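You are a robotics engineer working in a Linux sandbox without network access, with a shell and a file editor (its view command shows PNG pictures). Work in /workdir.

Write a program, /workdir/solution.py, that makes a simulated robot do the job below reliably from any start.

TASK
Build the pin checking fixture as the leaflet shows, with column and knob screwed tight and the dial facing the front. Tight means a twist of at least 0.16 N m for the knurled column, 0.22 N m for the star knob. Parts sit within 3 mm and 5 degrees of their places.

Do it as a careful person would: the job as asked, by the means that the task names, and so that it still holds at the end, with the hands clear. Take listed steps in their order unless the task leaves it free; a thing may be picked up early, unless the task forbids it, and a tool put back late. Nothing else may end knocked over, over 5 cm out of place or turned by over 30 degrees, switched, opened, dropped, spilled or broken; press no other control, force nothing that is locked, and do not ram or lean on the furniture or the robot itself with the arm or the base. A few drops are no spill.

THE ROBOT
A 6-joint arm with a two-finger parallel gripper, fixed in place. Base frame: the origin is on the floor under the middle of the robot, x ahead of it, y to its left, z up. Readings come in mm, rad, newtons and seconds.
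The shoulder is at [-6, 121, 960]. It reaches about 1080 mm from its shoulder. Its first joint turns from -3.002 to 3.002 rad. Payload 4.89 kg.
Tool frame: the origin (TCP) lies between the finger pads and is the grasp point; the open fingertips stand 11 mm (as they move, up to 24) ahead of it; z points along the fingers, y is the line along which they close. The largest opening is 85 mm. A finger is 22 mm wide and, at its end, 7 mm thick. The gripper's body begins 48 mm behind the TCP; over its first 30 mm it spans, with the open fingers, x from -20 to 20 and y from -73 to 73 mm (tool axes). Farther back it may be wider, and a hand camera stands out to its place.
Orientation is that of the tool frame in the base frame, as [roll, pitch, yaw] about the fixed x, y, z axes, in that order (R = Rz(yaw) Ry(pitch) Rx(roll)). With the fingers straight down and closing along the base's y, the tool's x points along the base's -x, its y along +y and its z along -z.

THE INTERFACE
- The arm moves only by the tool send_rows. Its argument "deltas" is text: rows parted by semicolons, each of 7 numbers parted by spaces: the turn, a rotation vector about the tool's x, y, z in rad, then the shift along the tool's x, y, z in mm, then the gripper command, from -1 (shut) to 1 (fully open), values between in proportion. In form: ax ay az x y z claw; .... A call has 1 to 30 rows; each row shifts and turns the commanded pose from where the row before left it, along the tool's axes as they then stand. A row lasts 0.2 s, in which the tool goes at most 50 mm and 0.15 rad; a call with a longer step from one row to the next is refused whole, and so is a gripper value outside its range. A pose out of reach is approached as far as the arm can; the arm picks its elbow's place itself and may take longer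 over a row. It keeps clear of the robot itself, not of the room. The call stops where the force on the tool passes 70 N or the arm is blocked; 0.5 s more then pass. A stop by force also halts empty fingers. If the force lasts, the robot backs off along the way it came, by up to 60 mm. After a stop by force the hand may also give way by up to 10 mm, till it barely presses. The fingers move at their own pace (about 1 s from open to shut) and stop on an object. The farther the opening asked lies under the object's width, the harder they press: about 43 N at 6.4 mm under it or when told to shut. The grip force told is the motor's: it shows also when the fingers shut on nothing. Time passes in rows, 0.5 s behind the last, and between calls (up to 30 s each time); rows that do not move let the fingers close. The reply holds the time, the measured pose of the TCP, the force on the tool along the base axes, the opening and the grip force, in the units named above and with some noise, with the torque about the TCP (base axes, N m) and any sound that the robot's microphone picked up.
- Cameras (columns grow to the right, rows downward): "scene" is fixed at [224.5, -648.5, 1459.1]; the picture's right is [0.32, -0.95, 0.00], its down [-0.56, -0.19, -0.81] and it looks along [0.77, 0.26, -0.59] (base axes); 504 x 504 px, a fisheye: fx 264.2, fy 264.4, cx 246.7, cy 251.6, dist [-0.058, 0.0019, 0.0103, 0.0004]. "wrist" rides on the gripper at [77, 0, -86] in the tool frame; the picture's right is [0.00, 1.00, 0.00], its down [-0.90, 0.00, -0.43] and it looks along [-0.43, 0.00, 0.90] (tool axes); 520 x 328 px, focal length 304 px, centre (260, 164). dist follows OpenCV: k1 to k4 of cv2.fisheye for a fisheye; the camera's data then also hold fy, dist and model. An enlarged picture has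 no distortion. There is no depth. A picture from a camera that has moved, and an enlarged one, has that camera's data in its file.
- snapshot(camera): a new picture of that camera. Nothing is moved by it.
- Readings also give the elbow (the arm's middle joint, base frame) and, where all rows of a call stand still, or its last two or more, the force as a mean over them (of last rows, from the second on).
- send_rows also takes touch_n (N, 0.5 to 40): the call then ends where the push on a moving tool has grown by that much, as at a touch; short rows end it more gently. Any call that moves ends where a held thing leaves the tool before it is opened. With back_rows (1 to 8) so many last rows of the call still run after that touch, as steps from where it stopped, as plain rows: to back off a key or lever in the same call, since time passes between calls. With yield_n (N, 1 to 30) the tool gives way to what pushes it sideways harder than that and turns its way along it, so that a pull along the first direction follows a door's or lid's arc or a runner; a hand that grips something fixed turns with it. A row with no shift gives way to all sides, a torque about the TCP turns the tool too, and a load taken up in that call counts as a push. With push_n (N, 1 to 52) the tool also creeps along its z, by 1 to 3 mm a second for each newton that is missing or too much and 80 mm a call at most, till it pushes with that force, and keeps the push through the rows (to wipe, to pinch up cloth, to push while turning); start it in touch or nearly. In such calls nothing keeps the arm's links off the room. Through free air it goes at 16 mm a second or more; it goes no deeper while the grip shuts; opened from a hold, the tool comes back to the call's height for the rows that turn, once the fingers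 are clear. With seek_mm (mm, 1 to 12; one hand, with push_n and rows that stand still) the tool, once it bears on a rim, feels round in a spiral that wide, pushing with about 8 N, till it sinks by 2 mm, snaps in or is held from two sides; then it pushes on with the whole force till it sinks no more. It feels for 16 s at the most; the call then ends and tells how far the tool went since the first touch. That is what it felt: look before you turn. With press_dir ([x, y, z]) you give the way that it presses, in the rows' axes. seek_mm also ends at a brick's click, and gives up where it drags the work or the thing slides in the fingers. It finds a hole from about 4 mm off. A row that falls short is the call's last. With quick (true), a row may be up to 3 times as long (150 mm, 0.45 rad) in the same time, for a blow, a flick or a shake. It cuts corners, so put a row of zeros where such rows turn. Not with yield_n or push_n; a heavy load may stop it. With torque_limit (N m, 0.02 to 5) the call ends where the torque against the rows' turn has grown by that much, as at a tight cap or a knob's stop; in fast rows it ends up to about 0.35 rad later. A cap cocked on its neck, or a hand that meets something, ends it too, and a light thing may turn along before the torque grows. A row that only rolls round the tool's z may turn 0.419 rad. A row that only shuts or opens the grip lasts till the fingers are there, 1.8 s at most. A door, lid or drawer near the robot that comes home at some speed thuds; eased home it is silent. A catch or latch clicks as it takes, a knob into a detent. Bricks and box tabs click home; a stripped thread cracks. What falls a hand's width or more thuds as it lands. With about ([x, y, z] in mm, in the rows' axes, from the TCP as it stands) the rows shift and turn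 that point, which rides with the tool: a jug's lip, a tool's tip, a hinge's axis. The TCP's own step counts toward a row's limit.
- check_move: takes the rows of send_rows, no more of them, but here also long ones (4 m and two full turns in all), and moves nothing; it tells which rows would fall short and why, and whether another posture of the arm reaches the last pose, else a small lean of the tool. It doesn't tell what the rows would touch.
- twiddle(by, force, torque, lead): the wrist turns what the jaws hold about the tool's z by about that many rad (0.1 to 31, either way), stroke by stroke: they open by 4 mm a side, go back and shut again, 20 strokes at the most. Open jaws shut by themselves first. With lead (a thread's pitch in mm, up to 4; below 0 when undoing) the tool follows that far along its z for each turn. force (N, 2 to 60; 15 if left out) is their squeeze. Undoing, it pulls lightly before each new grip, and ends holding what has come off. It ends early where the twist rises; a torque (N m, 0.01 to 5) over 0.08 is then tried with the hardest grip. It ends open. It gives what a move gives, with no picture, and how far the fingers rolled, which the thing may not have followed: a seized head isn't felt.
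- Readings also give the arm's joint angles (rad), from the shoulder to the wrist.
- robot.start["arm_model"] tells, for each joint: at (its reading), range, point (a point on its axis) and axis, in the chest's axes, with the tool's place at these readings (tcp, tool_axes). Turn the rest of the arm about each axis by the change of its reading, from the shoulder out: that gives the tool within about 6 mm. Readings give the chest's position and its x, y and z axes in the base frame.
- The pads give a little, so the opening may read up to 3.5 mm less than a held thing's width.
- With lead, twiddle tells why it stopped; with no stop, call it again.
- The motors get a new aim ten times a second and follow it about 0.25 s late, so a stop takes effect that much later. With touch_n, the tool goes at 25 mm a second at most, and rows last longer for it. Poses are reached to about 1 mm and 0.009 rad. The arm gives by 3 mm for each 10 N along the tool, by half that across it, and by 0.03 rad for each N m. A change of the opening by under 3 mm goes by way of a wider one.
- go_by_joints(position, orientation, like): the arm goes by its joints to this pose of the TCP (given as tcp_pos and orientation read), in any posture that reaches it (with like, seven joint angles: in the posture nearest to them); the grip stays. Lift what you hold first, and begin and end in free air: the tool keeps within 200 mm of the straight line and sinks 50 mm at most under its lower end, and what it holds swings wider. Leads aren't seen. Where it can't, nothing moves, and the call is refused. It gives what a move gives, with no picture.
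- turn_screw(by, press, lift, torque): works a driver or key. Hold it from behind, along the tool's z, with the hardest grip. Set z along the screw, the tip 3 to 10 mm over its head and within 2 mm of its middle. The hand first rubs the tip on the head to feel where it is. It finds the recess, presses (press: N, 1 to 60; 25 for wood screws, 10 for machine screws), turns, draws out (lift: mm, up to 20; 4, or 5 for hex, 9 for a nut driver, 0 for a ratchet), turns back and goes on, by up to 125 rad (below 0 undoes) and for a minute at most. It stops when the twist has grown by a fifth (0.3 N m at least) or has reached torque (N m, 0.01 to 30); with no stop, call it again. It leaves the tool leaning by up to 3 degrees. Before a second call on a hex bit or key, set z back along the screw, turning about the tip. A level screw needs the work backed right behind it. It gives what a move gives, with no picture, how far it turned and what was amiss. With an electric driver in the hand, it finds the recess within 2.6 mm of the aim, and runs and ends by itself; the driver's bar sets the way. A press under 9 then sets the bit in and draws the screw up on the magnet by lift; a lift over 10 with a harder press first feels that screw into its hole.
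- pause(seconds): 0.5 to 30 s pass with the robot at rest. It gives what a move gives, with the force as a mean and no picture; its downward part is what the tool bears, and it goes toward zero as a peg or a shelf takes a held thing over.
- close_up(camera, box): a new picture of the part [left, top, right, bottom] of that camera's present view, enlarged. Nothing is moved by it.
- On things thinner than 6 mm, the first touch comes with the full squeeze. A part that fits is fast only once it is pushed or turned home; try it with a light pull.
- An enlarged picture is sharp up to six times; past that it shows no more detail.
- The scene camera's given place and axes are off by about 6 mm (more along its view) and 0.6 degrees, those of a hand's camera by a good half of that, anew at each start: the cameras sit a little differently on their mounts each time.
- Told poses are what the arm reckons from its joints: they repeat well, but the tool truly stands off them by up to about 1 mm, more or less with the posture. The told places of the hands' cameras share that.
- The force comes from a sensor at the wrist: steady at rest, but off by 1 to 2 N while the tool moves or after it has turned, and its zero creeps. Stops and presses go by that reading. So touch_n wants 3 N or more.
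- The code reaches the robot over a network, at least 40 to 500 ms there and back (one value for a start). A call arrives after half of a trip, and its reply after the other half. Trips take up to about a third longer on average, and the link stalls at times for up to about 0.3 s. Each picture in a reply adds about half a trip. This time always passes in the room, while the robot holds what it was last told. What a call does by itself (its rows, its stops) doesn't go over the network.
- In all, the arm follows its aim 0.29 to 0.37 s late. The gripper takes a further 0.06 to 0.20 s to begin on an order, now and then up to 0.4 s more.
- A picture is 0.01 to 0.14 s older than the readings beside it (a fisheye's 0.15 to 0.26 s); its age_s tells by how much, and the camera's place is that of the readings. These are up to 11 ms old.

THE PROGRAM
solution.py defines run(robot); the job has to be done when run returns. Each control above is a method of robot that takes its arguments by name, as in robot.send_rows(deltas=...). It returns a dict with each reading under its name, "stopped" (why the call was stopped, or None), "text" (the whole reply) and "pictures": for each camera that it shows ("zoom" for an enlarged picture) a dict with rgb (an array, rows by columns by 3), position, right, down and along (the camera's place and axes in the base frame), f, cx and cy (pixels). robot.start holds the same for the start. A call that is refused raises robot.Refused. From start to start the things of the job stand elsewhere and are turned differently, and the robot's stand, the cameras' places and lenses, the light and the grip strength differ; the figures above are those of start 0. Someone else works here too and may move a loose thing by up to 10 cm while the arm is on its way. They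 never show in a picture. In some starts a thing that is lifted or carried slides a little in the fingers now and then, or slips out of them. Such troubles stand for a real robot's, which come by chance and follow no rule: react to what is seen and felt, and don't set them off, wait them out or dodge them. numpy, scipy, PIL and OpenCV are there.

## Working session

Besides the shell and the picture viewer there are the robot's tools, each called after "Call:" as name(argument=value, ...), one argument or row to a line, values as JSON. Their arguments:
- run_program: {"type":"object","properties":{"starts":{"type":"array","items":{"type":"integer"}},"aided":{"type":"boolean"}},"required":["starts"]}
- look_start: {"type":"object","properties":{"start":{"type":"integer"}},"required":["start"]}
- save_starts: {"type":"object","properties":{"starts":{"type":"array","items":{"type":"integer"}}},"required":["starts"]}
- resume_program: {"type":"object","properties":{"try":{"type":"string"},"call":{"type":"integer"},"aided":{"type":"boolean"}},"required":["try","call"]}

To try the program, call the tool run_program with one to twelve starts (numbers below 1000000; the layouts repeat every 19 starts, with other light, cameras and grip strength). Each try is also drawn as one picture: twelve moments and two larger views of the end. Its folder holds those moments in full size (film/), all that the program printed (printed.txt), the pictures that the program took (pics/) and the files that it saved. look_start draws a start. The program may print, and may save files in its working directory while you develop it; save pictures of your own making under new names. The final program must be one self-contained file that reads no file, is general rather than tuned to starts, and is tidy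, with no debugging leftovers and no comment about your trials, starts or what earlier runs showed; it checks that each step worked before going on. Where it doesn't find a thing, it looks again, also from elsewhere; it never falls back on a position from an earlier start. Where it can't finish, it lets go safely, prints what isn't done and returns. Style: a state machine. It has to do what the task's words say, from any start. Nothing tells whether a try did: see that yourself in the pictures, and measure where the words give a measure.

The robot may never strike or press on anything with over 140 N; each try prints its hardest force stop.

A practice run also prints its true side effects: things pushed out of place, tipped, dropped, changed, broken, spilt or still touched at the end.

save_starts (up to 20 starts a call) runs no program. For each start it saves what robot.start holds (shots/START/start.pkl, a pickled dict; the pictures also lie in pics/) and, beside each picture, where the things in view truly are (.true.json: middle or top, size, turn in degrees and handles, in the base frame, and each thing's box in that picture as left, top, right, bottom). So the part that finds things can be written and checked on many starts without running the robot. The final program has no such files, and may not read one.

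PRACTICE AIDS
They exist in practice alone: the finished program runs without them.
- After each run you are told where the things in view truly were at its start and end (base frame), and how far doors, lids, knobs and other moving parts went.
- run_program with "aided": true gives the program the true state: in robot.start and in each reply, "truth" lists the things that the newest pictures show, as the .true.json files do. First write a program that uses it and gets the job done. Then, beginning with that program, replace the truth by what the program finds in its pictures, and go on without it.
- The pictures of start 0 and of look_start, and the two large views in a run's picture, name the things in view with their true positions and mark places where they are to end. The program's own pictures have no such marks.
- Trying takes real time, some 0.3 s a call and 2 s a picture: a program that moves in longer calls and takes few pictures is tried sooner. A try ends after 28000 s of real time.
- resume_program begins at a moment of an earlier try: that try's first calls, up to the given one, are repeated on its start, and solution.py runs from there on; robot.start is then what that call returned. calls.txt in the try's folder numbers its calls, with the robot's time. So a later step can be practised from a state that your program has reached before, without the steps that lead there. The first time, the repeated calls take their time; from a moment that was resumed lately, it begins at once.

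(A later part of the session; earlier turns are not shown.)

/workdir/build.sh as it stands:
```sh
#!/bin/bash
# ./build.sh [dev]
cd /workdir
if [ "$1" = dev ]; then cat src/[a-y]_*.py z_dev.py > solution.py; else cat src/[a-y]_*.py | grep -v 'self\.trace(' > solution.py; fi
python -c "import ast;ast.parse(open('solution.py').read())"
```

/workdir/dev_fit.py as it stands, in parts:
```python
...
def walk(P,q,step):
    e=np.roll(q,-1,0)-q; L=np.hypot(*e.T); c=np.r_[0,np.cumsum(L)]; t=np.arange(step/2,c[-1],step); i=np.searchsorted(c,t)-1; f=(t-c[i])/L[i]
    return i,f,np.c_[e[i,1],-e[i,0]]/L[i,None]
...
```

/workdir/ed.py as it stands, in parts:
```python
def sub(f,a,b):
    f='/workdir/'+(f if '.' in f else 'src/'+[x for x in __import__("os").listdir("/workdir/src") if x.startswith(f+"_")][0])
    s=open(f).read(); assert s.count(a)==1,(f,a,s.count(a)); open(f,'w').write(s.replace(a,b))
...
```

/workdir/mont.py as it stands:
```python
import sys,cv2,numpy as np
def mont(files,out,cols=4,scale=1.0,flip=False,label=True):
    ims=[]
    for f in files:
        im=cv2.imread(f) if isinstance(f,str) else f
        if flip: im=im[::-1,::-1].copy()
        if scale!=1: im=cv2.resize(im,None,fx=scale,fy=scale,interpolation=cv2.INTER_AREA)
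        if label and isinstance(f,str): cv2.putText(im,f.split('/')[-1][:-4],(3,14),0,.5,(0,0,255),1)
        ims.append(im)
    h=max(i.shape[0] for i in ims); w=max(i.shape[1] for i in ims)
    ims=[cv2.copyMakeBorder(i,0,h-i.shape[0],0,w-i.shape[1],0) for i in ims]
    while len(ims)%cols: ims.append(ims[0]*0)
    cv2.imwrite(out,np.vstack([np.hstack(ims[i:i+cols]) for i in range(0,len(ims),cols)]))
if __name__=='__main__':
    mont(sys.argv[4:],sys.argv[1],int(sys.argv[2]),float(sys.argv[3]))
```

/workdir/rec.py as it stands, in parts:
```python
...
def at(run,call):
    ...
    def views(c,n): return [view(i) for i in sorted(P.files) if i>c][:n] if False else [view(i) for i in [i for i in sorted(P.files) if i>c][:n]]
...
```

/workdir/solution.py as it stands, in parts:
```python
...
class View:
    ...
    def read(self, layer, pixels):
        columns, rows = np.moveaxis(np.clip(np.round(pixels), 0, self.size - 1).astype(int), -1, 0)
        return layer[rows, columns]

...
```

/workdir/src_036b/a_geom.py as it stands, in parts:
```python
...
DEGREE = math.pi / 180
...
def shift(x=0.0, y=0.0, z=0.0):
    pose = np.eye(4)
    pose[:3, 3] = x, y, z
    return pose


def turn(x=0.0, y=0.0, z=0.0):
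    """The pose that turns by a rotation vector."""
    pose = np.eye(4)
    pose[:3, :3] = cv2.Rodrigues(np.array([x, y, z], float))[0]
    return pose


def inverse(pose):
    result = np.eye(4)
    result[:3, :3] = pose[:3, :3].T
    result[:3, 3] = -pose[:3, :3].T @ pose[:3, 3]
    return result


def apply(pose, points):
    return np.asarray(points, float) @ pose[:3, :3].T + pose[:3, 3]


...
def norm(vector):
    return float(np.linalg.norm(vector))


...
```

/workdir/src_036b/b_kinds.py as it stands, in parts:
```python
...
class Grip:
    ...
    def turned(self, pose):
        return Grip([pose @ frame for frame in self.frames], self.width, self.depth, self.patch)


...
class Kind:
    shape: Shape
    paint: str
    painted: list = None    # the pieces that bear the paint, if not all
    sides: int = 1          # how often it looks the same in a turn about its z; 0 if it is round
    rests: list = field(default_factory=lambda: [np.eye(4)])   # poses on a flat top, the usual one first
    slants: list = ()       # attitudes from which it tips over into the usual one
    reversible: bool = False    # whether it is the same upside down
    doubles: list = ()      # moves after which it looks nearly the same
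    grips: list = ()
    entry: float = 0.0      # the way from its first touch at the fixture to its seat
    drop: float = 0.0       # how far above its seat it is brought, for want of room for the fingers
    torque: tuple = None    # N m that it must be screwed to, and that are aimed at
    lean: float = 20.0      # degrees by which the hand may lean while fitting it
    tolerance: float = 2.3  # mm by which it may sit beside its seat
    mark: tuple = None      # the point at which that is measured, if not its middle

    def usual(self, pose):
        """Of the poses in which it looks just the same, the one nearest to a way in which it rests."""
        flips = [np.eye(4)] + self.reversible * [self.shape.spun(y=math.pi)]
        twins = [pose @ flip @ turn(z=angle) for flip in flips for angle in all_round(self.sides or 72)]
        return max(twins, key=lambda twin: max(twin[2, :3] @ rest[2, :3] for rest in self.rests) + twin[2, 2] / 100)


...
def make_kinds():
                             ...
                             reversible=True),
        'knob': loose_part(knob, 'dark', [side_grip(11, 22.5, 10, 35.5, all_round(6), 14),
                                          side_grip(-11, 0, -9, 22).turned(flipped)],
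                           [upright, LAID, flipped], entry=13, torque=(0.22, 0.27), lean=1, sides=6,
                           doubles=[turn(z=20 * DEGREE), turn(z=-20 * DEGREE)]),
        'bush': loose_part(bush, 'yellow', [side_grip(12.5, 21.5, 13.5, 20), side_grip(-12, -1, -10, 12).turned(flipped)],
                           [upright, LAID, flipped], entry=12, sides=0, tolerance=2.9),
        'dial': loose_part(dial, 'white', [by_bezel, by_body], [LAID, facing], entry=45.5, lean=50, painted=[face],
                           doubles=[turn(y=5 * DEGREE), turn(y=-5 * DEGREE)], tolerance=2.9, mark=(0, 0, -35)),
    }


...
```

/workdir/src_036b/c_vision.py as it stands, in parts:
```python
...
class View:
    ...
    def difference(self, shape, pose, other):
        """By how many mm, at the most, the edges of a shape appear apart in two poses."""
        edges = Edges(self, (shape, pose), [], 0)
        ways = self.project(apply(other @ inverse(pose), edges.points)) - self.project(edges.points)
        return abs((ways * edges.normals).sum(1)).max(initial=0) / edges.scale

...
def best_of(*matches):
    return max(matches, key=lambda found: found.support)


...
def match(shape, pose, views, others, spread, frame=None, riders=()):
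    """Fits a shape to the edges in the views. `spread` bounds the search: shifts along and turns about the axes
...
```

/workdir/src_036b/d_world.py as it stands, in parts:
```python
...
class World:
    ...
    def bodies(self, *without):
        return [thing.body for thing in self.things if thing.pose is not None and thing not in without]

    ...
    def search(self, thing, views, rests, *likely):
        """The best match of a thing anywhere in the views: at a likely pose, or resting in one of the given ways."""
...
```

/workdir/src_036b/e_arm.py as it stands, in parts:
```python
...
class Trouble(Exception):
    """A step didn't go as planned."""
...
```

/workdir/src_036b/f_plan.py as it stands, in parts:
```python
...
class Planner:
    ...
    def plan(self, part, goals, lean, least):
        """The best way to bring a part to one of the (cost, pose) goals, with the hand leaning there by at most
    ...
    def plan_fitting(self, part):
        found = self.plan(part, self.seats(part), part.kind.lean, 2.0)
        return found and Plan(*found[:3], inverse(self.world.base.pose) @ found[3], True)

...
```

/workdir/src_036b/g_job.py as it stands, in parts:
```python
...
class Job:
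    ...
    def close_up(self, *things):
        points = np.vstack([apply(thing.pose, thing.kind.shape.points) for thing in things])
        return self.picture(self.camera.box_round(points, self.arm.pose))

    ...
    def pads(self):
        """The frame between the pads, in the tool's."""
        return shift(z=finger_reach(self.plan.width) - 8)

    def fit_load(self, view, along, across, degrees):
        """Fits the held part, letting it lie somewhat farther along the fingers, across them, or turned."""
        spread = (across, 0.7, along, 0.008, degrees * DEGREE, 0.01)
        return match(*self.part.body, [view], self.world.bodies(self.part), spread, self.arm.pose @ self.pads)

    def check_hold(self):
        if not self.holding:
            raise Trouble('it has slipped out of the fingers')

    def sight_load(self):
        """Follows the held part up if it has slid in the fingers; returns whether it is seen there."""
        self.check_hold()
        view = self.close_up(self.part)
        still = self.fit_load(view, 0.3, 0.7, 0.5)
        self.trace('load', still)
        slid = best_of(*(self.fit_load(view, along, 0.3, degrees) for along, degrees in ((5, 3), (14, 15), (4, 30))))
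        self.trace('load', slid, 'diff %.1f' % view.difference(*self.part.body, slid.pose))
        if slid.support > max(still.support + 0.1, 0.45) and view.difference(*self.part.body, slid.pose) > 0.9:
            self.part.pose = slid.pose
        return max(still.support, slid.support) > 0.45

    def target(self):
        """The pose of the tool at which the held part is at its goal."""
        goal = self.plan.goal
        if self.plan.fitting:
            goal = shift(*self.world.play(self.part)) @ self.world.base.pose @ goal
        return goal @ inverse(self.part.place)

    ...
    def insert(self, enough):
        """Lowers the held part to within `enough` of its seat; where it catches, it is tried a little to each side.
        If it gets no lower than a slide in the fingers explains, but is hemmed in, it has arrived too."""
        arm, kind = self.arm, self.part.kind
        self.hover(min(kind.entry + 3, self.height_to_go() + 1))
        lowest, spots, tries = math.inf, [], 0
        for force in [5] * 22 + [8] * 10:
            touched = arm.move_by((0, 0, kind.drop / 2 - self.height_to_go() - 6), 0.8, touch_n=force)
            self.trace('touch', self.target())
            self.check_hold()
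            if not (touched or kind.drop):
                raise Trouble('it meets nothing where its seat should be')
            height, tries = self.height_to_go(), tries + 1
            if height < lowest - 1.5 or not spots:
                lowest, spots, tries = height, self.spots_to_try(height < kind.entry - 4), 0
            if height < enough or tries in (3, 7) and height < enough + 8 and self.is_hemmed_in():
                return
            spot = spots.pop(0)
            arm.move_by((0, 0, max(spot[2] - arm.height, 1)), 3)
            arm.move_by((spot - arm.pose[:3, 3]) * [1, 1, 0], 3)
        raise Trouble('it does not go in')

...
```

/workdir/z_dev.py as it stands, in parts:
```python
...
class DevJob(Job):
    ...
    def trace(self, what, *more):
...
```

```bash
cd /workdir && cat ev.py; OMP_NUM_THREADS=1 python ev.py $(cd runs; ls -d 039_start*) 2>&1 | cut -c1-260
```

```text
"""python ev.py RUN..: last true poses (aided logs) against the seats"""
import pickle,sys,math,numpy as np
SE={'end stop':(-32.5,-38,776),'reference pin':(0,-38,785.3),'knurled column':(0,20,807.5),'guide rod':(0,52,790.5),'height sleeve':(0,20,804),'gauge arm':(0,6.8,821),'thick washer':(0,20,832.5),'star knob':(0,20,849.7),'brass bush':(0,-38,826.5),'dial gauge':(0,-38,848.5)}
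for run in sys.argv[1:]:
    L=pickle.load(open(f'/workdir/runs/{run}/log.pkl','rb')); last={}; vees=[]
    for l in L:
        T=l[2].get('truth') or []
        for t in T: last[t['name']]=t
        v=[t for t in T if t['name']=='vee block']
        if len(v)==2: vees=v
    b=last['fixture base']; a=math.radians(b['yaw']); R=np.array([[math.cos(a),math.sin(a)],[-math.sin(a),math.cos(a)]]); out=[]
    for t in vees+[last[n] for n in SE if n in last]:
        p=np.r_[R@(np.array(t['centre'][:2])-b['centre'][:2]),t['centre'][2]]
        s=SE.get(t['name']) or (math.copysign(17,p[0]),-38,771); d=np.linalg.norm(p-s)
        tilt=min(t['tilt'],180-t['tilt']) if t['name'].split()[-1] in('rod','sleeve','washer','arm') else abs(t['tilt']-90) if 'pin' in t['name'] else t['tilt']
        dy=(t['yaw']-b['yaw']+180)%360-180
        yaw=abs(dy) if t['name'] in('gauge arm','dial gauge') else min(abs(dy),180-abs(dy)) if 'vee' in t['name'] else 0
        if d>1.8 or max(tilt,yaw)>=2: out.append('%s d%.1f t%d y%d%s'%(t['name'].split()[-1],d,tilt,yaw,' BAD' if d>3 or math.hypot(tilt,yaw)>5 else ''))
    print(run,'FAIL' if any('BAD' in o for o in out) else 'ok  ','; '.join(out)[:150],'|',open(f'/workdir/runs/{run}/trace.txt').read().strip().split('\n')[-1][:60])
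039_start1000 ok    | The fixture is built.
039_start1019 ok    | The fixture is built.
039_start1076 ok    | The fixture is built.
039_start1095 ok    | The fixture is built.
039_start1152 ok    | The fixture is built.
039_start119 ok    | The fixture is built.
039_start1266 ok    | The fixture is built.
039_start1304 ok    | The fixture is built.
```

```bash
cd /workdir && for r in runs/039_start*; do echo "== $r"; grep -v '^>>\|^  ' $r/trace.txt | cut -c1-170; done; cat runs/039_start1266/printed.txt | head
```

```text
== runs/039_start1000
knurled column: twisted with 0.43 N m
star knob: twisted with 0.31 N m
The fixture is built.
== runs/039_start1019
knurled column: twisted with 0.43 N m
star knob: twisted with 0.29 N m
The fixture is built.
== runs/039_start1076
knurled column: twisted with 0.40 N m
guide rod, carry: the arm did not get there (stopped in row 13: the held thing left the tool; the commanded pose is now the measured one)
star knob: twisted with 0.27 N m
The fixture is built.
== runs/039_start1095
knurled column: twisted with 0.39 N m
star knob: twisted with 0.28 N m
The fixture is built.
== runs/039_start1152
knurled column: twisted with 0.32 N m
star knob: twisted with 0.29 N m
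The fixture is built.
== runs/039_start119
knurled column: twisted with 0.43 N m
thick washer, grip: the fingers shut to 0 mm, not to 26 mm
star knob: twisted with 0.28 N m
The fixture is built.
== runs/039_start1266
knurled column, lift: it has slipped out of the fingers
knurled column: twisted with 0.39 N m
star knob: twisted with 0.28 N m
dial gauge: it sits 97.8 mm and 238.4 degrees off its place
dial gauge: it sits 3.0 mm and 1.2 degrees off its place
The fixture is built.
== runs/039_start1304
knurled column: twisted with 0.35 N m
star knob: twisted with 0.30 N m
The fixture is built.
```

```bash
cd /workdir && ./build.sh && wc solution.py && grep -n 'trace\|pickle\|open(\|imwrite\|print(' solution.py; awk 'length>125{print FILENAME": "FNR": "length}' solution.py; python - <<'E'
import ast,collections,re
src=open('solution.py').read(); t=ast.parse(src)
names=collections.Counter(re.findall(r'[A-Za-z_]\w*',src))
for n in ast.walk(t):
    if isinstance(n,(ast.FunctionDef,ast.ClassDef)) and names[n.name]<2: print('unused def',n.name)
    if isinstance(n,ast.FunctionDef):
        stores=collections.Counter(); loads=collections.Counter()
        for m in ast.walk(n):
            if isinstance(m,ast.Name): (stores if isinstance(m.ctx,ast.Store) else loads)[m.id]+=1
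        for a in n.args.args:
            if a.arg not in('self','cls') and not loads[a.arg]: print('unused arg',n.name,a.arg)
        for s in stores:
            if not loads[s] and s!='_': print('unused local',n.name,s)
for n in t.body:
    if isinstance(n,ast.Assign):
        for m in ast.walk(n.targets[0]):
            if isinstance(m,ast.Name) and names[m.id]<2: print('unused const',m.id)
    if isinstance(n,(ast.Import,ast.ImportFrom)):
        for a in n.names:
            if names[a.asname or a.name]<2: print('unused import',a.name)
attrs=collections.Counter(); st=set()
for n in ast.walk(t):
    if isinstance(n,ast.Attribute):
        if isinstance(n.ctx,ast.Store): st.add(n.attr)
        else: attrs[n.attr]+=1
print([a for a in st if not attrs[a]])
E
```

```text
  2096  12914 107678 solution.py
807:    def __init__(self, shape, traces, others, centre, reach):
808:        """`traces` are pairs of a view and the mask of its pixels that may belong to the shape."""
814:                              for view, mask in traces], 0)
1031:    def traces(self, thing, view, paint, gaps=9):
1050:            for blob in blobs(self.traces(thing, view, thing.kind.paint)):
1107:            traces = [(view, np.any([self.traces(part, view, paint, round(6 * view.focal / norm(centre - view.eye)) | 1)
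1109:            space = Space(kind.shape, traces, self.bodies(part), centre, reach)
1629:                print(f'{self.part.name if self.part else "bench"}, {state.__name__}: {trouble}')
1676:                print(f'{part.name}: it is not seen in its place')
1681:                print(f'{part.name}: it sits {math.hypot(beside, above):.1f} mm and {degrees:.1f} degrees off its place')
1935:            print(f'{part.name}: it lies upside down')
2024:        print(f'{self.part.name}: twisted with {twist:.2f} N m')
2085:        print('Not done: ' + ', '.join(left) if left else 'The fixture is built.')
solution.py: 745: 127
solution.py: 1166: 128
solution.py: 1508: 126
solution.py: 1526: 128
[]
```

```bash
cd /workdir && awk '/>> choose brass bush/{c++} c>=1' runs/039_start1266/trace.txt | awk '/dial gauge/{f=1} f' | cut -c1-230 | head -90; echo ======; grep -n -B14 -A14 'fingers shut to 0' runs/039_start119/trace.txt | cut -c1-200
```

```text
>> locate dial gauge call 439 t=1058
>> prepare dial gauge call 441 t=1062
   plan dial gauge FIT w 56 open 72 lean pick 45 tips [-0.   1.  -8.5] goal [ -0. -38. 129.   0.   0.   0.]
>> aim dial gauge call 441 t=1062
   aim s=0.88 seen=1.00 [-0.38 -0.93 -0.31  0.    0.   -0.93]
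>> grip dial gauge call 445 t=1070
   grip off [ 0.12 -0.02 -0.89 -0.07 -0.02  0.02] F [-0.15 -0.39  0.18] w 55.6  
   load s=0.80 seen=0.94 [-0.   -0.26 -0.18  0.01  0.03 -0.02]
>> lift dial gauge call 450 t=1080
>> carry dial gauge call 451 t=1082
   base s=0.91 seen=0.81 [538.95 235.46 739.33 -16.78]
   load s=0.77 seen=0.91 [-0.59 -0.17  0.13  0.03 -0.04 -0.05]
   load s=0.77 seen=0.91 [-0.28 -0.14 -0.82  0.02 -4.87 -0.03] diff 3.6
   base s=0.91 seen=0.78 [539.04 235.8  739.36 -16.8 ]
>> seat dial gauge call 456 t=1091
   hover off [-0.52  0.75 48.91 -0.12  0.11  0.04] F [ 2.1 -0.4 -1.4] w 55.3  
   touch off [-1.22  0.65 35.31  0.01  0.16  0.  ] F [-0.2  0.2  0.4] w 55.3 stopped in row 21: touch 
   touch off [-0.12  1.55 35.41  0.24  0.3   0.04] F [-0.1  0.1  0.1] w 55.3 stopped in row 6: touch 
   touch off [-1.12 -0.45 35.31  0.29  0.28  0.04] F [-0.1  0.1  0.7] w 55.3 stopped in row 7: touch 
   touch off [-2.32  0.35 35.41  0.29  0.28  0.04] F [-0.1 -0.4  0.3] w 55.3 stopped in row 7: touch 
   touch off [-1.12  0.65 35.41  0.18 -0.07  0.18] F [-0.1 -0.4 -0.1] w 55.3 stopped in row 7: touch 
   touch off [-1.42 -0.25 35.21  0.29 -0.1   0.18] F [0.1 0.3 0.6] w 55.3 stopped in row 6: touch 
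   touch off [-0.72  1.45 35.31  0.31 -0.07  0.1 ] F [0.1 0.1 0.5] w 55.3 stopped in row 7: touch 
   touch off [-2.72  1.75 35.51  0.24 -0.08  0.07] F [-0.1  0.4  0.9] w 55.3 stopped in row 6: touch 
   touch off [-1.02 -0.15 35.31  0.55  0.16  0.17] F [ 0.5 -0.4  0.2] w 55.3 stopped in row 7: touch 
   touch off [-1.12 -0.75 35.21  0.21  0.01  0.15] F [0.1 0.2 0.6] w 55.3 stopped in row 7: touch 
   touch off [-1.02  0.35 35.51  0.19 -0.06  0.19] F [ 0.9 -0.4  0.7] w 55.3 stopped in row 7: touch 
   touch off [-1.02 -0.75 35.11  0.23  0.09  0.12] F [-1.4  0.8  0.4] w 55.3 stopped in row 6: touch 
   touch off [-1.92 -0.85 35.41  0.2  -0.03  0.17] F [-0.2 -0.2  0.1] w 55.3 stopped in row 6: touch 
   touch off [-0.12  0.65 35.41  0.23  0.09  0.12] F [-1.3  0.6  0.9] w 55.3 stopped in row 6: touch 
   touch off [-1.52 -1.45 35.21  0.2  -0.03  0.11] F [-0.4  0.3  0.3] w 55.3 stopped in row 6: touch 
   touch off [-0.32 -1.75 35.31  0.42  0.5   0.28] F [-1.   0.7  0.5] w 55.3 stopped in row 7: touch 
   touch off [-1.52  0.35 35.41  0.17 -0.11 -0.21] F [0.3 0.1 0.5] w 55.3 stopped in row 6: touch 
   touch off [-1.52 -0.45 35.31  0.23 -0.13 -0.21] F [ 0.  -0.4  0.4] w 55.3 stopped in row 7: touch 
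   touch off [-1.12  2.15 35.11  0.17 -0.11 -0.21] F [0.2 0.2 0.9] w 55.3 stopped in row 6: touch 
   touch off [-1.02  0.15 35.41  0.17 -0.11 -0.32] F [-0.7 -0.1  0.8] w 55.3 stopped in row 7: touch 
   touch off [-2.32 -0.35 35.41  0.39 -0.39 -0.29] F [-0.3  0.2  0.7] w 55.3 stopped in row 7: touch 
   touch off [-0.32  1.95 35.21  0.23  0.09 -0.28] F [0.5 0.3 0.3] w 55.3 stopped in row 7: touch 
   touch off [-2.12 -0.55 35.21  0.25  0.13 -0.3 ] F [-1.  -0.3  1. ] w 55.3 stopped in row 8: touch 
   touch off [-0.62 -0.55 35.21  0.26  0.17 -0.32] F [0.5 0.4 0.2] w 54.7 stopped in row 8: touch 
   touch off [-2.02  1.05 35.31  0.25  0.13 -0.36] F [ 0.9 -0.1  0.5] w 54.7 stopped in row 8: touch 
   touch off [-2.42  0.25 35.21  0.26  0.17 -0.26] F [0.  0.4 0.9] w 54.7 stopped in row 8: touch 
   touch off [-3.52  3.05 13.01  0.16  0.62 -0.08] F [-2.5  0.5  1.1] w 54.7 stopped in row 6: touch 
   touch off [-3.92  2.75 13.21  0.15  0.41  0.  ] F [-0.5  0.3 -0.1] w 54.7 stopped in row 7: touch 
   touch off [-3.72  4.75 13.01  0.01  0.16  0.12] F [-0.3 -0.7  0.7] w 54.7 stopped in row 7: touch 
   touch off [-4.02  2.25 12.91  0.25  0.13  0.16] F [-0.2  0.6  0.6] w 54.7 stopped in row 8: touch 
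   touch off [-5.42  4.95 11.21  0.38  0.55 -0.08] F [-2.5  0.1 -1.7] w 54.7 stopped in row 9: touch 
   touch off [-7.62  4.85 -2.89  0.53  0.67  0.14] F [-4.2  2.1  1.2] w 54.7 stopped in row 24: touch 
   load s=0.88 seen=0.79 [-0.67 -0.15  0.09 -0.03 -0.01  0.02]
   load s=0.84 seen=0.79 [-0.32 -0.14 -0.76 -0.05 -3.79  0.05] diff 2.9
>> release dial gauge call 554 t=1239
>> verify dial gauge call 558 t=1246
   base s=0.76 seen=1.00 [538.39 235.42 739.68 -16.75]
   verify s=0.74 seen=0.38 [  50.31  -18.14 -154.05    2.32  161.34   12.56] dial gauge misfit 46.2 mm 86.2 up 238.4 deg
dial gauge: it sits 97.8 mm and 238.4 degrees off its place
   IN-HAND error (tool frame) [121.55 -60.79  90.51] tilt 159.2
>> choose dial gauge call 564 t=1252
>> locate dial gauge call 564 t=1252
>> prepare dial gauge call 566 t=1278
   plan dial gauge FIT w 56 open 72 lean pick 60 tips [ -0.   -1.5 -10.4] goal [  0. -38. 129.   0.   0.   0.]
>> aim dial gauge call 566 t=1278
   aim s=0.64 seen=1.00 [ 1.89 -0.56  0.07 -0.    0.   -3.65]
>> examine dial gauge call 570 t=1290
   examine 0.91 [462. 418. 750.] tilt 90 TRUE d=0.6 tilt 90
>> choose dial gauge call 577 t=1309
>> prepare dial gauge call 577 t=1309
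   plan dial gauge FIT w 56 open 72 lean pick 45 tips [  2.3 -10.   -8.5] goal [  0. -38. 129.   0.   0.   0.]
>> aim dial gauge call 577 t=1309
   aim s=0.92 seen=1.00 [ 0.2   0.04  0.16 -0.    0.   -0.  ]
>> grip dial gauge call 581 t=1321
   grip off [-0.47  0.42  0.68 -0.11  0.22 -0.01] F [-0.1   0.54  0.16] w 55.6  
   load s=0.86 seen=0.97 [-0.13 -0.21 -0.12  0.01 -0.06 -0.  ]
>> lift dial gauge call 586 t=1330
>> carry dial gauge call 587 t=1333
   base s=0.77 seen=0.80 [538.67 235.23 739.61 -16.78]
   load s=0.96 seen=0.96 [-0.17 -0.17 -0.08  0.01  0.02 -0.02]
   load s=0.96 seen=0.96 [-0.01 -0.17 -0.24  0.    0.25 -0.01] diff 0.4
   base s=0.76 seen=0.77 [538.65 235.33 739.56 -16.72]
>> seat dial gauge call 592 t=1341
   hover off [ 0.21 -0.29 48.37  0.11  0.09  0.17] F [ 1.8  1.6 -1. ] w 55.6  
   touch off [ 1.31 -0.49 18.57 -0.02 -0.33 -0.05] F [ 1.3 -0.3 -1.9] w 55.6 stopped in row 11: touch 
   touch off [ 1.51 -1.49 -0.83 -0.01 -0.03 -0.06] F [1.2 0.3 0.8] w 55.3 stopped in row 30: touch 
   load s=0.90 seen=0.81 [-0.23 -0.17 -0.07  0.01 -0.04 -0.02]
   load s=0.92 seen=0.81 [-0.17 -0.17 -0.3   0.01 -1.03 -0.03] diff 0.8
>> release dial gauge call 600 t=1363
>> verify dial gauge call 604 t=1370
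   base s=0.79 seen=1.00 [538.55 235.21 739.7  -16.73]
   verify s=0.67 seen=0.99 [ 2.4  -0.08 -0.19  1.13 -0.18  0.4 ] dial gauge misfit 3.0 mm 0.2 up 1.2 deg
dial gauge: it sits 3.0 mm and 1.2 degrees off its place
   IN-HAND error (tool frame) [-0.95 -0.71  0.15] tilt 1.1
======
205-   load s=0.85 seen=0.76 [ 0.    0.25  0.1  -0.   -0.65 -0.06] diff 0.5
206->> release gauge arm call 281 t=624
207->> verify gauge arm call 285 t=632
208-   base s=0.88 seen=0.90 [ 750.97  122.12  739.65 -104.74]
209-   verify s=0.95 seen=0.91 [-0.42 -0.73  0.28  0.51  1.89  0.34] gauge arm misfit 0.5 mm 0.1 up 2.0 deg
210-   IN-HAND error (tool frame) [ 1.01  0.48 -0.67] tilt 2.1
211->> choose gauge arm call 291 t=637
212->> locate thick washer call 291 t=637
213->> prepare thick washer call 293 t=641
214-   plan thick washer FIT w 26 open 42 lean pick 0 tips [0.  0.  1.5] goal [  0.  20.  88.  -0.   0. 120.]
215->> aim thick washer call 293 t=641
216-   aim s=0.98 seen=1.00 [-0.34  0.25  0.66  0.    0.    0.69]
217->> grip thick washer call 297 t=650
218-   grip off [-0.04 -0.22 -0.47 -0.22 -0.23 -0.07] F [ 0.07  0.11 -0.16] w 0.0  
219:thick washer, grip: the fingers shut to 0 mm, not to 26 mm
220->> recover thick washer call 301 t=660
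221->> choose thick washer call 304 t=667
222->> locate thick washer call 304 t=667
223->> prepare thick washer call 306 t=670
224-   plan thick washer FIT w 26 open 42 lean pick 0 tips [ 0.  -0.   1.5] goal [   0.   20.   88.    0.   -0. -180.]
225->> aim thick washer call 306 t=670
226-   aim s=0.98 seen=1.00 [-0.72  0.09  1.04 -0.   -0.    1.21]
227->> grip thick washer call 310 t=680
228-   grip off [ 0.87  0.28  0.65  0.03 -0.01  0.31] F [0.23 0.11 0.3 ] w 25.9  
229-   load s=0.98 seen=0.76 [-0.02  0.26  0.25  0.    0.26 -0.01]
230->> lift thick washer call 315 t=690
231->> carry thick washer call 316 t=693
232-   base s=0.92 seen=0.82 [ 750.84  122.13  739.75 -104.81]
233-   load s=0.98 seen=0.76 [-0.04  0.25  0.31  0.01  0.29 -0.01]
```

```bash
cd /workdir && cat tru.py pv.py; python tru.py 039_start1266 'dial gauge' | tail -32; sed -n 446,458p runs/039_start1266/calls.txt | cut -c1-150
```

```text
import pickle,sys
L=pickle.load(open(f'/workdir/runs/{sys.argv[1]}/log.pkl','rb')); last={}
for i,l in enumerate(L):
    for t in l[2].get('truth') or []:
        if any(n in t['name'] for n in sys.argv[2:]):
            v=([int(x) for x in t['centre']],int(t['yaw']),t['tilt'])
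            if v not in last.setdefault(t['name'],[])[-2 if 'vee' in t['name'] else -1:]: last[t['name']].append(v); print(i,t['name'],*v)
"""python pv.py RUN call...: raw pictures at these calls (nearest picture at or after)."""
import sys,pickle,glob,os,cv2
from mont import mont
ims=[]
d=None
for a in sys.argv[1:]:
    if '_' in a:
        d='/workdir/runs/'+a; L=pickle.load(open(d+'/log.pkl','rb'))
        fs=sorted((f for f in glob.glob(d+'/pics/*.png') if 'scene' not in f),key=lambda f:int(os.path.basename(f).split('_')[0]))
        files=dict(zip([i for i,l in enumerate(L) if l[2].get('pictures')],fs)); continue
    c=min(i for i in files if i>=int(a)); im=cv2.imread(files[c]); cv2.putText(im,str(c),(4,16),0,.55,(0,0,255),2); ims.append(im)
mont(ims,'/workdir/pics/d.png',int(os.environ.get('C',3)),float(os.environ.get('S',1)))
537 dial gauge [522, 204, 862] -17 10
539 dial gauge [522, 204, 863] -17 10
541 dial gauge [522, 204, 862] -17 10
542 dial gauge [522, 203, 864] -17 10
543 dial gauge [522, 205, 864] -17 10
544 dial gauge [522, 205, 862] -17 10
545 dial gauge [522, 205, 864] -17 10
546 dial gauge [522, 203, 865] -17 10
547 dial gauge [522, 203, 862] -17 10
548 dial gauge [522, 204, 864] -17 10
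549 dial gauge [522, 206, 864] -17 10
550 dial gauge [520, 206, 860] -17 10
551 dial gauge [521, 206, 862] -17 10
552 dial gauge [520, 205, 862] -17 10
553 dial gauge [518, 206, 847] -17 11
555 dial gauge [463, 418, 750] -147 90
585 dial gauge [463, 417, 750] -147 90
587 dial gauge [464, 417, 776] -147 90
588 dial gauge [527, 199, 932] -16 0
590 dial gauge [528, 199, 911] -16 0
593 dial gauge [530, 198, 897] -16 0
594 dial gauge [529, 199, 898] -16 0
595 dial gauge [529, 199, 874] -16 0
596 dial gauge [530, 198, 868] -17 0
597 dial gauge [529, 199, 871] -17 0
598 dial gauge [529, 197, 871] -17 0
599 dial gauge [530, 198, 848] -16 1
601 dial gauge [530, 198, 848] -16 0
620 dial gauge [530, 198, 849] -17 4
621 dial gauge [529, 197, 850] -17 4
622 dial gauge [529, 197, 849] -17 4
624 dial gauge [528, 199, 848] -17 0
446 1072.5 s send_rows
447 1073.8 s send_rows
448 1077.7 s send_rows
449 1079.8 s send_rows
450 1079.9 s close_up
451 1082.3 s send_rows
452 1089.0 s send_rows
453 1089.1 s snapshot
454 1090.8 s send_rows
455 1090.9 s close_up
456 1091.2 s snapshot
457 1093.2 s send_rows
458 1094.3 s send_rows
```

```bash
cd /workdir && python tru.py 039_start1266 'dial gauge' | awk '$1>=440 && $1<470'; C=2 S=1.4 python pv.py 039_start1266 450 455 456 590
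```

```text
451 dial gauge [477, -169, 777] -93 90
452 dial gauge [526, 200, 932] -17 9
453 dial gauge [526, 201, 932] -17 9
454 dial gauge [526, 201, 911] -17 9
457 dial gauge [527, 200, 898] -17 9
458 dial gauge [525, 202, 898] -17 9
459 dial gauge [525, 202, 885] -17 9
460 dial gauge [525, 202, 886] -17 9
462 dial gauge [526, 203, 885] -17 9
463 dial gauge [526, 203, 886] -17 9
464 dial gauge [524, 200, 886] -17 9
465 dial gauge [525, 200, 885] -17 9
466 dial gauge [525, 201, 886] -17 9
467 dial gauge [523, 201, 886] -17 9
468 dial gauge [524, 201, 885] -17 9
469 dial gauge [524, 201, 886] -17 9
```

View /workdir/pics/d.png

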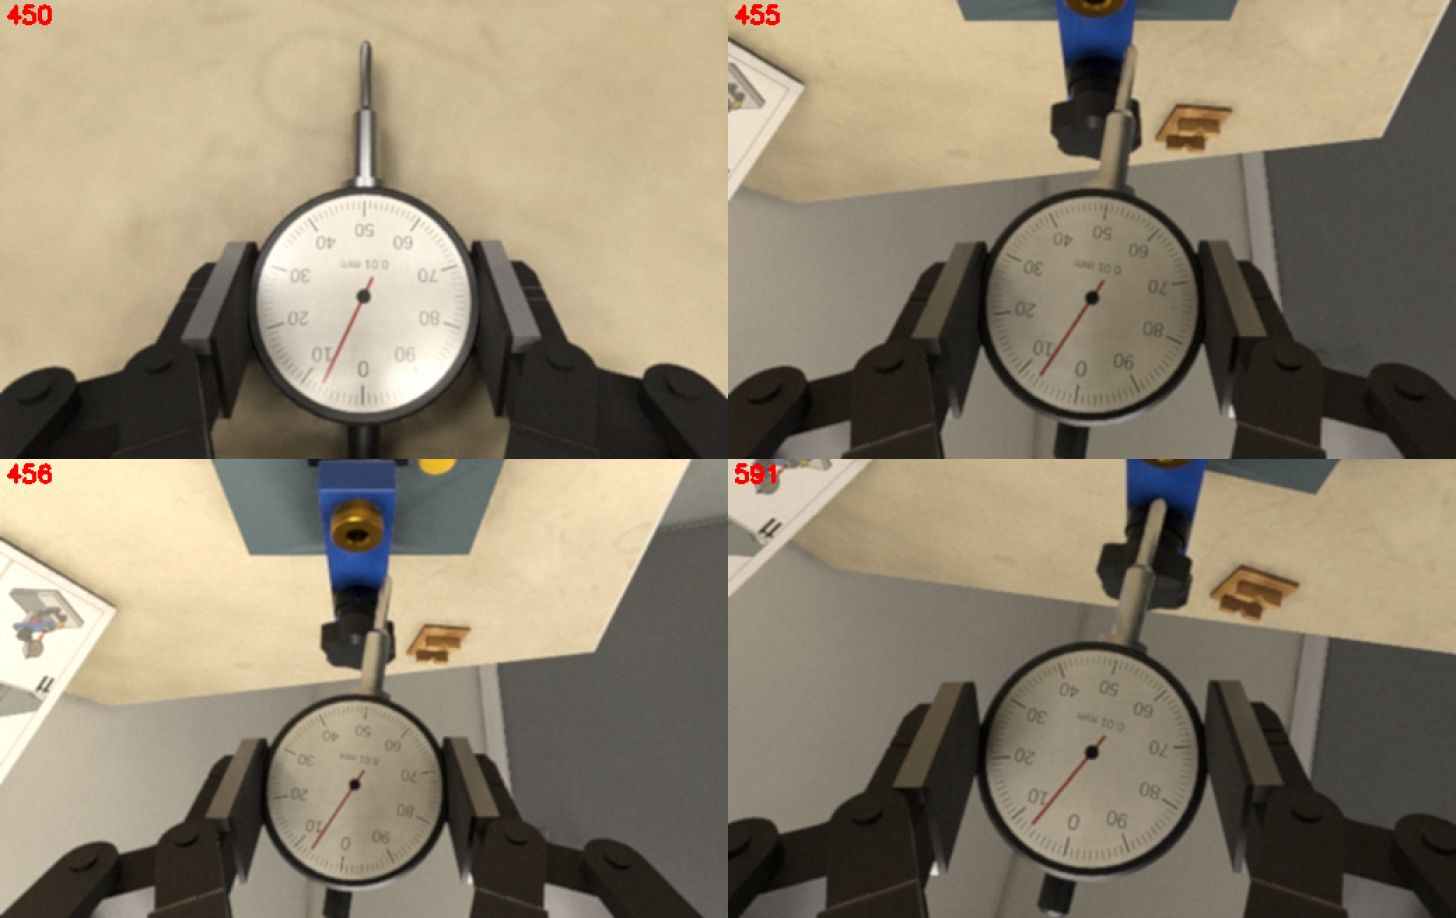

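```bash
cd /workdir && python tru.py 039_start119 'thick washer' | head -8; cat t_slid.py; python - <<'E'
import glob,re,math,collections
res=collections.defaultdict(list)
for f in sorted(glob.glob('/workdir/runs/03[2-9]_*/trace.txt')):
    part=None; last=None
    for l in open(f):
        m=re.match(r'>> (\w+) (.*) call (\d+)',l)
        if m:
            if m.group(1) in('release','tighten') and last: res[part].append((round(last,1),f.split('/')[-2],m.group(3)))
            if m.group(1)!='seat': last=None
            part=m.group(2)
        m=re.match(r'\s+touch off \[\s*(\S+)\s+(\S+)',l)
        if m: last=math.hypot(float(m.group(1)),float(m.group(2)))
for p,v in res.items(): print(p,len(v),sorted(v)[::-1][:4])
E
```

```text
0 thick washer [624, 22, 744] 139 0
299 thick washer [683, -17, 744] 165 0
300 thick washer [703, -29, 744] 166 0
314 thick washer [703, -29, 745] 166 0
316 thick washer [703, -29, 770] 166 0
317 thick washer [771, 117, 883] -121 0
319 thick washer [770, 117, 870] -120 0
322 thick washer [771, 117, 856] -120 0
import glob,re,pickle,os,sys
for d in sorted(glob.glob('runs/0[234]*')):
    if d<sys.argv[1] or not os.path.exists(d+'/trace.txt'): continue
    lines=open(d+'/trace.txt').read().split('\n'); L=None
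    for i,l in enumerate(lines[:-1]):
        if l.startswith('>> '): head=l
        a,b=(re.match(r'   load s=(\S+) seen=\S+ \[(.*)\]',x) for x in lines[i:i+2])
        if a and b and float(b.group(1))>max(float(a.group(1))+.1,.45):
            v=[float(x) for x in b.group(2).split()]; m=re.match(r'>> (\w+) (.*) call (\d+)',head); c=int(m.group(3))
            if m.group(1)=='set_down' or abs(v[4])<1.0: continue
            L=L or pickle.load(open(d+'/log.pkl','rb')); name=re.sub('left |right ','',m.group(2))
            k=next(j for j in range(c+1,len(L)) if L[j][0]=='close_up')
            T=[t for j in (k-1,k) for t in L[j][2].get('truth') or [] if t['name']==name]; t=max(T,key=lambda t:t['centre'][2]) if T else {}
            print(d[5:],m.group(1),m.group(2),k,a.group(1),b.group(1),'x %.1f z %.1f rot %.1f'%(v[0],v[2],v[4]),'true tilt',t.get('tilt'))
left vee block 44 [(1.4, '032_start80', '55'), (1.3, '032_start83', '55'), (1.2, '032_start90', '64'), (1.1, '032_start85', '52')]
right vee block 45 [(1.1, '033_start103', '102'), (1.0, '036_start116', '99'), (0.9, '039_start1304', '105'), (0.9, '032_start90', '148')]
end stop 43 [(0.8, '039_start1019', '115'), (0.8, '032_start85', '115'), (0.7, '039_start1152', '116'), (0.6, '039_start1076', '124')]
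reference pin 44 [(1.3, '036_start115', '178'), (1.2, '036_start110', '232'), (1.0, '036_start112', '151'), (0.8, '036_start147', '145')]
knurled column 43 [(0.8, '036_start128', '177'), (0.6, '036_start115', '210'), (0.6, '032_start85', '178'), (0.6, '032_start82', '180')]
guide rod 43 [(1.0, '033_start95', '222'), (0.9, '039_start1019', '224'), (0.9, '036_start116', '256'), (0.9, '033_start88', '241')]
height sleeve 43 [(1.4, '032_start85', '251'), (0.6, '036_start114', '255'), (0.6, '036_start111', '258'), (0.6, '033_start92', '249')]
gauge arm 44 [(0.9, '039_start1095', '291'), (0.8, '033_start94', '287'), (0.8, '033_start93', '312'), (0.7, '039_start1000', '289')]
thick washer 42 [(0.7, '039_start1152', '339'), (0.7, '039_start1076', '357'), (0.6, '033_start92', '336'), (0.6, '032_start82', '352')]
star knob 44 [(0.8, '036_start110', '478'), (0.6, '036_start115', '414'), (0.6, '036_start113', '352'), (0.5, '039_start1152', '374')]
brass bush 43 [(0.6, '039_start1076', '434'), (0.6, '039_start1000', '398'), (0.6, '036_start117', '417'), (0.5, '038_start116', '133')]
dial gauge 47 [(9.0, '039_start1266', '554'), (2.4, '039_start1266', '623'), (2.2, '033_start91', '478'), (2.1, '039_start1266', '600')]
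```

```bash
cd /workdir && cat ed.py && python - <<'E'
from ed import sub
sub('src/b_kinds.py',"""    grips: list = ()
""","""    grips: list = ()
    rolls: bool = False     # whether it can roll about its y between the pads
""")
sub('src/b_kinds.py',"""                           doubles=[turn(y=5 * DEGREE), turn(y=-5 * DEGREE)], tolerance=2.9, mark=(0, 0, -35)),""",
"""                           doubles=[turn(y=5 * DEGREE), turn(y=-5 * DEGREE)], tolerance=2.9, mark=(0, 0, -35),
                           rolls=True),""")
sub('src/g_job.py','''    def fit_load(self, view, along, across, degrees):
        """Fits the held part, letting it lie somewhat farther along the fingers, across them, or turned."""
        spread = (across, 0.7, along, 0.008, degrees * DEGREE, 0.01)
        return match(*self.part.body, [view], self.world.bodies(self.part), spread, self.arm.pose @ self.pads)
''','''    def fit_load(self, view, along, across, degrees, pose=None):
        """Fits the held part, letting it lie somewhat farther along the fingers, across them, or turned."""
        part, spread = self.part, (across, 0.7, along, 0.008, degrees * DEGREE, 0.01)
        pose = part.pose if pose is None else pose
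        return match(part.kind.shape, pose, [view], self.world.bodies(part), spread, self.arm.pose @ self.pads)
''')
sub('src/g_job.py','''        """Follows the held part up if it has slid in the fingers; returns whether it is seen there."""
        self.check_hold()
        view = self.close_up(self.part)
        still = self.fit_load(view, 0.3, 0.7, 0.5)
        self.trace('load', still)
        slid = best_of(*(self.fit_load(view, along, 0.3, degrees) for along, degrees in ((5, 3), (14, 15), (4, 30))))
        self.trace('load', slid, 'diff %.1f' % view.difference(*self.part.body, slid.pose))
        if slid.support > max(still.support + 0.1, 0.45) and view.difference(*self.part.body, slid.pose) > 0.9:
            self.part.pose = slid.pose
        return max(still.support, slid.support) > 0.45
''','''        """Follows the held part up if it has slid or rolled in the fingers; returns whether it is seen there."""
        self.check_hold()
        part, view = self.part, self.close_up(self.part)
        still = self.fit_load(view, 0.3, 0.7, 0.5)
        self.trace('load', still)
        starts = [part.pose] + [part.pose @ turn(y=degrees * DEGREE) for degrees in ROLLS if part.kind.rolls]
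        slid = best_of(*(self.fit_load(view, along, 0.3, degrees, start) for start in starts for along, degrees in SLIDES))
        self.trace('load', slid, 'diff %.1f' % view.difference(*part.body, slid.pose))
        if slid.support > max(still.support + 0.1, 0.45) and view.difference(*part.body, slid.pose) > 0.9:
            part.pose = slid.pose
        return max(still.support, slid.support) > 0.45
''')
E
cat t_load.py
```

```text
def sub(f,a,b):
    f='/workdir/'+(f if '.' in f else 'src/'+[x for x in __import__("os").listdir("/workdir/src") if x.startswith(f+"_")][0])
    s=open(f).read(); assert s.count(a)==1,(f,a,s.count(a)); open(f,'w').write(s.replace(a,b))
def between(f,a,b,new):
    """replaces from the start of a up to (not including) b"""
    f='/workdir/'+(f if '.' in f else 'src/'+[x for x in __import__("os").listdir("/workdir/src") if x.startswith(f+"_")][0])
    s=open(f).read(); assert s.count(a)==1,(f,a,s.count(a)); i=s.index(a); j=s.index(b,i+1) if b else len(s); open(f,'w').write(s[:i]+new+s[j:])
"""python t_load.py RUN name gripcall loadcall: in-hand fits drawn"""
from rec import *
def setup(run,name,c0):
    job,views,truth=at(run,c0); w=job.world; job.part=th=w.named[name]
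    return job,views,truth,w,th
def draw(v,bodies,cols):
    im=np.clip(v.image,0,255).astype(np.uint8).copy(); im=(255*(im/255.)**0.6).astype(np.uint8)
    for b,c in zip(bodies,cols):
        for p in v.project(Edges(v,b,[],0).points): cv2.circle(im,tuple(np.round(p).astype(int)),1,c,-1)
    return im
if __name__=='__main__':
    run,name=sys.argv[1:3]; ims=[]
    job,views,truth,w,th=setup(run,name,int(sys.argv[3])); job.plan=job.planner.plan_fitting(th)
    for c in map(int,sys.argv[3:]):
        v=views(c-1,1)[0]; th.carrier=job.arm; th.place=inverse(job.plan.hold)
        a=job.fit_load(v,0.3,3,0.5); b=best_of(*(job.fit_load(v,al,0.3,d) for al,d in ((5,3),(14,15),(4,30))))
        for f in (a,b): print(v.call,'%.2f'%f.support,brief(inverse(th.pose)@f.pose), truth(name,v.call,w.lookalikes(th)))
        ims.append(np.hstack([draw(v,[],[]),draw(v,[(th.kind.shape,a.pose),(th.kind.shape,b.pose)],[(0,255,0),(255,0,0)])]))
    cv2.imwrite('pics/d.png',np.vstack(ims)[...,::-1])
```

```bash
cd /workdir && python - <<'E'
from ed import sub
sub('src/g_job.py','''        starts = [part.pose] + [part.pose @ turn(y=degrees * DEGREE) for degrees in ROLLS if part.kind.rolls]
        slid = best_of(*(self.fit_load(view, along, 0.3, degrees, start) for start in starts for along, degrees in SLIDES))
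''','''        starts = [part.pose]
        if part.kind.rolls:
            spread = (0.5, 0.5, 0.5, 0.01, 25 * DEGREE, 0.01)
            starts.append(match(*part.body, [view], self.world.bodies(part), spread, part.pose).pose)
        slid = best_of(*(self.fit_load(view, along, 0.3, degrees, start)
                         for start in starts for along, degrees in ((5, 3), (14, 15), (4, 30))))
''')
sub('src/g_job.py','''                raise Trouble('it meets nothing where its seat should be')
''','''                raise Trouble('it meets nothing where its seat should be')
            if norm((arm.pose - self.target())[:2, 3]) > 4.5:
                raise Trouble('it has strayed from its seat')
''')
E
cat > t_roll.py <<'E'
"""sight_load on recorded dial pictures with the believed hold perturbed; errors at the stem's tip"""
from rec import *
import re
from multiprocessing import Pool
def one(run):
    tr=open(f'runs/{run}/trace.txt').read()
    m=re.search(r'>> carry dial gauge call (\d+)',tr); g=re.search(r'>> prepare dial gauge call (\d+)',tr)
    if not m or tr.count('>> grip dial')>1 and '1266' not in run: return run+' skipped'
    c=int(m.group(1)); job,views,truth=at(run,int(g.group(1))); w=job.world; L=job.robot.all
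    job.part=th=w.named['dial gauge']; job.plan=job.planner.plan_fitting(th)
    if not job.plan: return run+' no plan'
    k=next(j for j in range(c+1,len(L)) if L[j][0]=='close_up'); v=views(k-1,1)[0]
    job.close_up=lambda *a:v; job.trace=lambda *a:None; th.carrier=job.arm
    th.place=inverse(job.plan.hold); p0=th.place; tip=lambda p:apply(job.arm.pose@p,[0,0,-77])
    job.sight_load(); ref=th.place; s=job.fit_load(v,.3,.7,.5).support
    out=['%s s=%.2f natural move %s'%(run,s,(tip(ref)-tip(p0)).round(1))]
    for roll,pitch,slide in((3,0,0),(-5,0,0),(10,0,0),(-18,0,0),(8,6,0),(-8,0,6),(6,-8,-5),(0,8,0),(0,0,7)):
        th.place=job.pads@shift(z=slide)@turn(y=pitch*DEGREE)@inverse(job.pads)@ref@turn(y=roll*DEGREE); ok=job.sight_load()
        out.append('%.1f%s'%(norm((tip(th.place)-tip(ref))[:2]),'' if ok else '!'))
    return ' '.join(out)
if __name__=='__main__':
    with Pool(2) as p:
        for r in p.imap(one,sys.argv[1:]): print(r,flush=True)
E
OMP_NUM_THREADS=1 python t_roll.py $(cd runs; ls -d 039_* 036_*)
```

```text
036_start110 skipped
036_start111 s=0.78 natural move [0. 0. 0.] 4.0 6.7 13.4 23.8 11.1 42.4 7.7 0.3 16.1
036_start112 s=0.85 natural move [0. 0. 0.] 3.9 6.6 12.6 20.6 12.8 21.1 20.4 10.4 21.1
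036_start113 skipped
036_start114 s=0.96 natural move [0. 0. 0.] 4.0 6.7 13.4 23.8 1.2 1.5 1.5 1.3 1.3
036_start115 s=0.97 natural move [0. 0. 0.] 1.3 6.7 13.4 23.8 10.9 1.3 1.9 1.3 1.0
036_start116 skipped
036_start117 s=0.98 natural move [0. 0. 0.] 1.9 1.9 13.4 23.8 11.1 2.3 12.0 1.9 1.9
036_start118 s=0.90 natural move [0. 0. 0.] 0.9 1.0 0.9 1.0 0.9 10.6 15.1 0.9 0.8
036_start119 skipped
036_start128 s=0.80 natural move [0. 0. 0.] 4.0 6.7 13.4 23.8 13.5 10.4 8.7 23.3 1.3
036_start147 s=0.87 natural move [0. 0. 0.] 4.0 6.7 13.4 23.8 13.0 11.3 8.3 13.6 20.2
039_start1000 s=0.96 natural move [0. 0. 0.] 0.1 0.1 13.4 23.8 13.2 0.0 0.2 10.4 0.1
039_start1019 s=0.95 natural move [0. 0. 0.] 0.9 6.7 13.4 23.8 13.2 0.9 1.1 10.4 0.9
039_start1076 s=0.99 natural move [0. 0. 0.] 0.4 0.4 13.4 23.8 13.2 0.5 0.7 0.4 0.6
039_start1095 s=0.99 natural move [0. 0. 0.] 4.0 0.3 13.4 23.8 13.2 0.2 0.5 10.4 0.1
039_start1152 s=0.98 natural move [0. 0. 0.] 0.6 0.6 0.6 0.6 0.7 10.9 8.0 0.7 1.0
039_start119 s=0.93 natural move [0. 0. 0.] 1.5 1.5 13.4 23.8 1.2 1.3 15.9 1.5 1.4
039_start1266 s=0.78 natural move [0. 0. 0.] 4.0 6.7 13.4 23.8 13.2 11.6 11.1 10.4 11.7
039_start1304 s=0.96 natural move [0. 0. 0.] 0.3 0.3 13.4 23.8 13.2 0.3 0.3 0.2 0.4
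```

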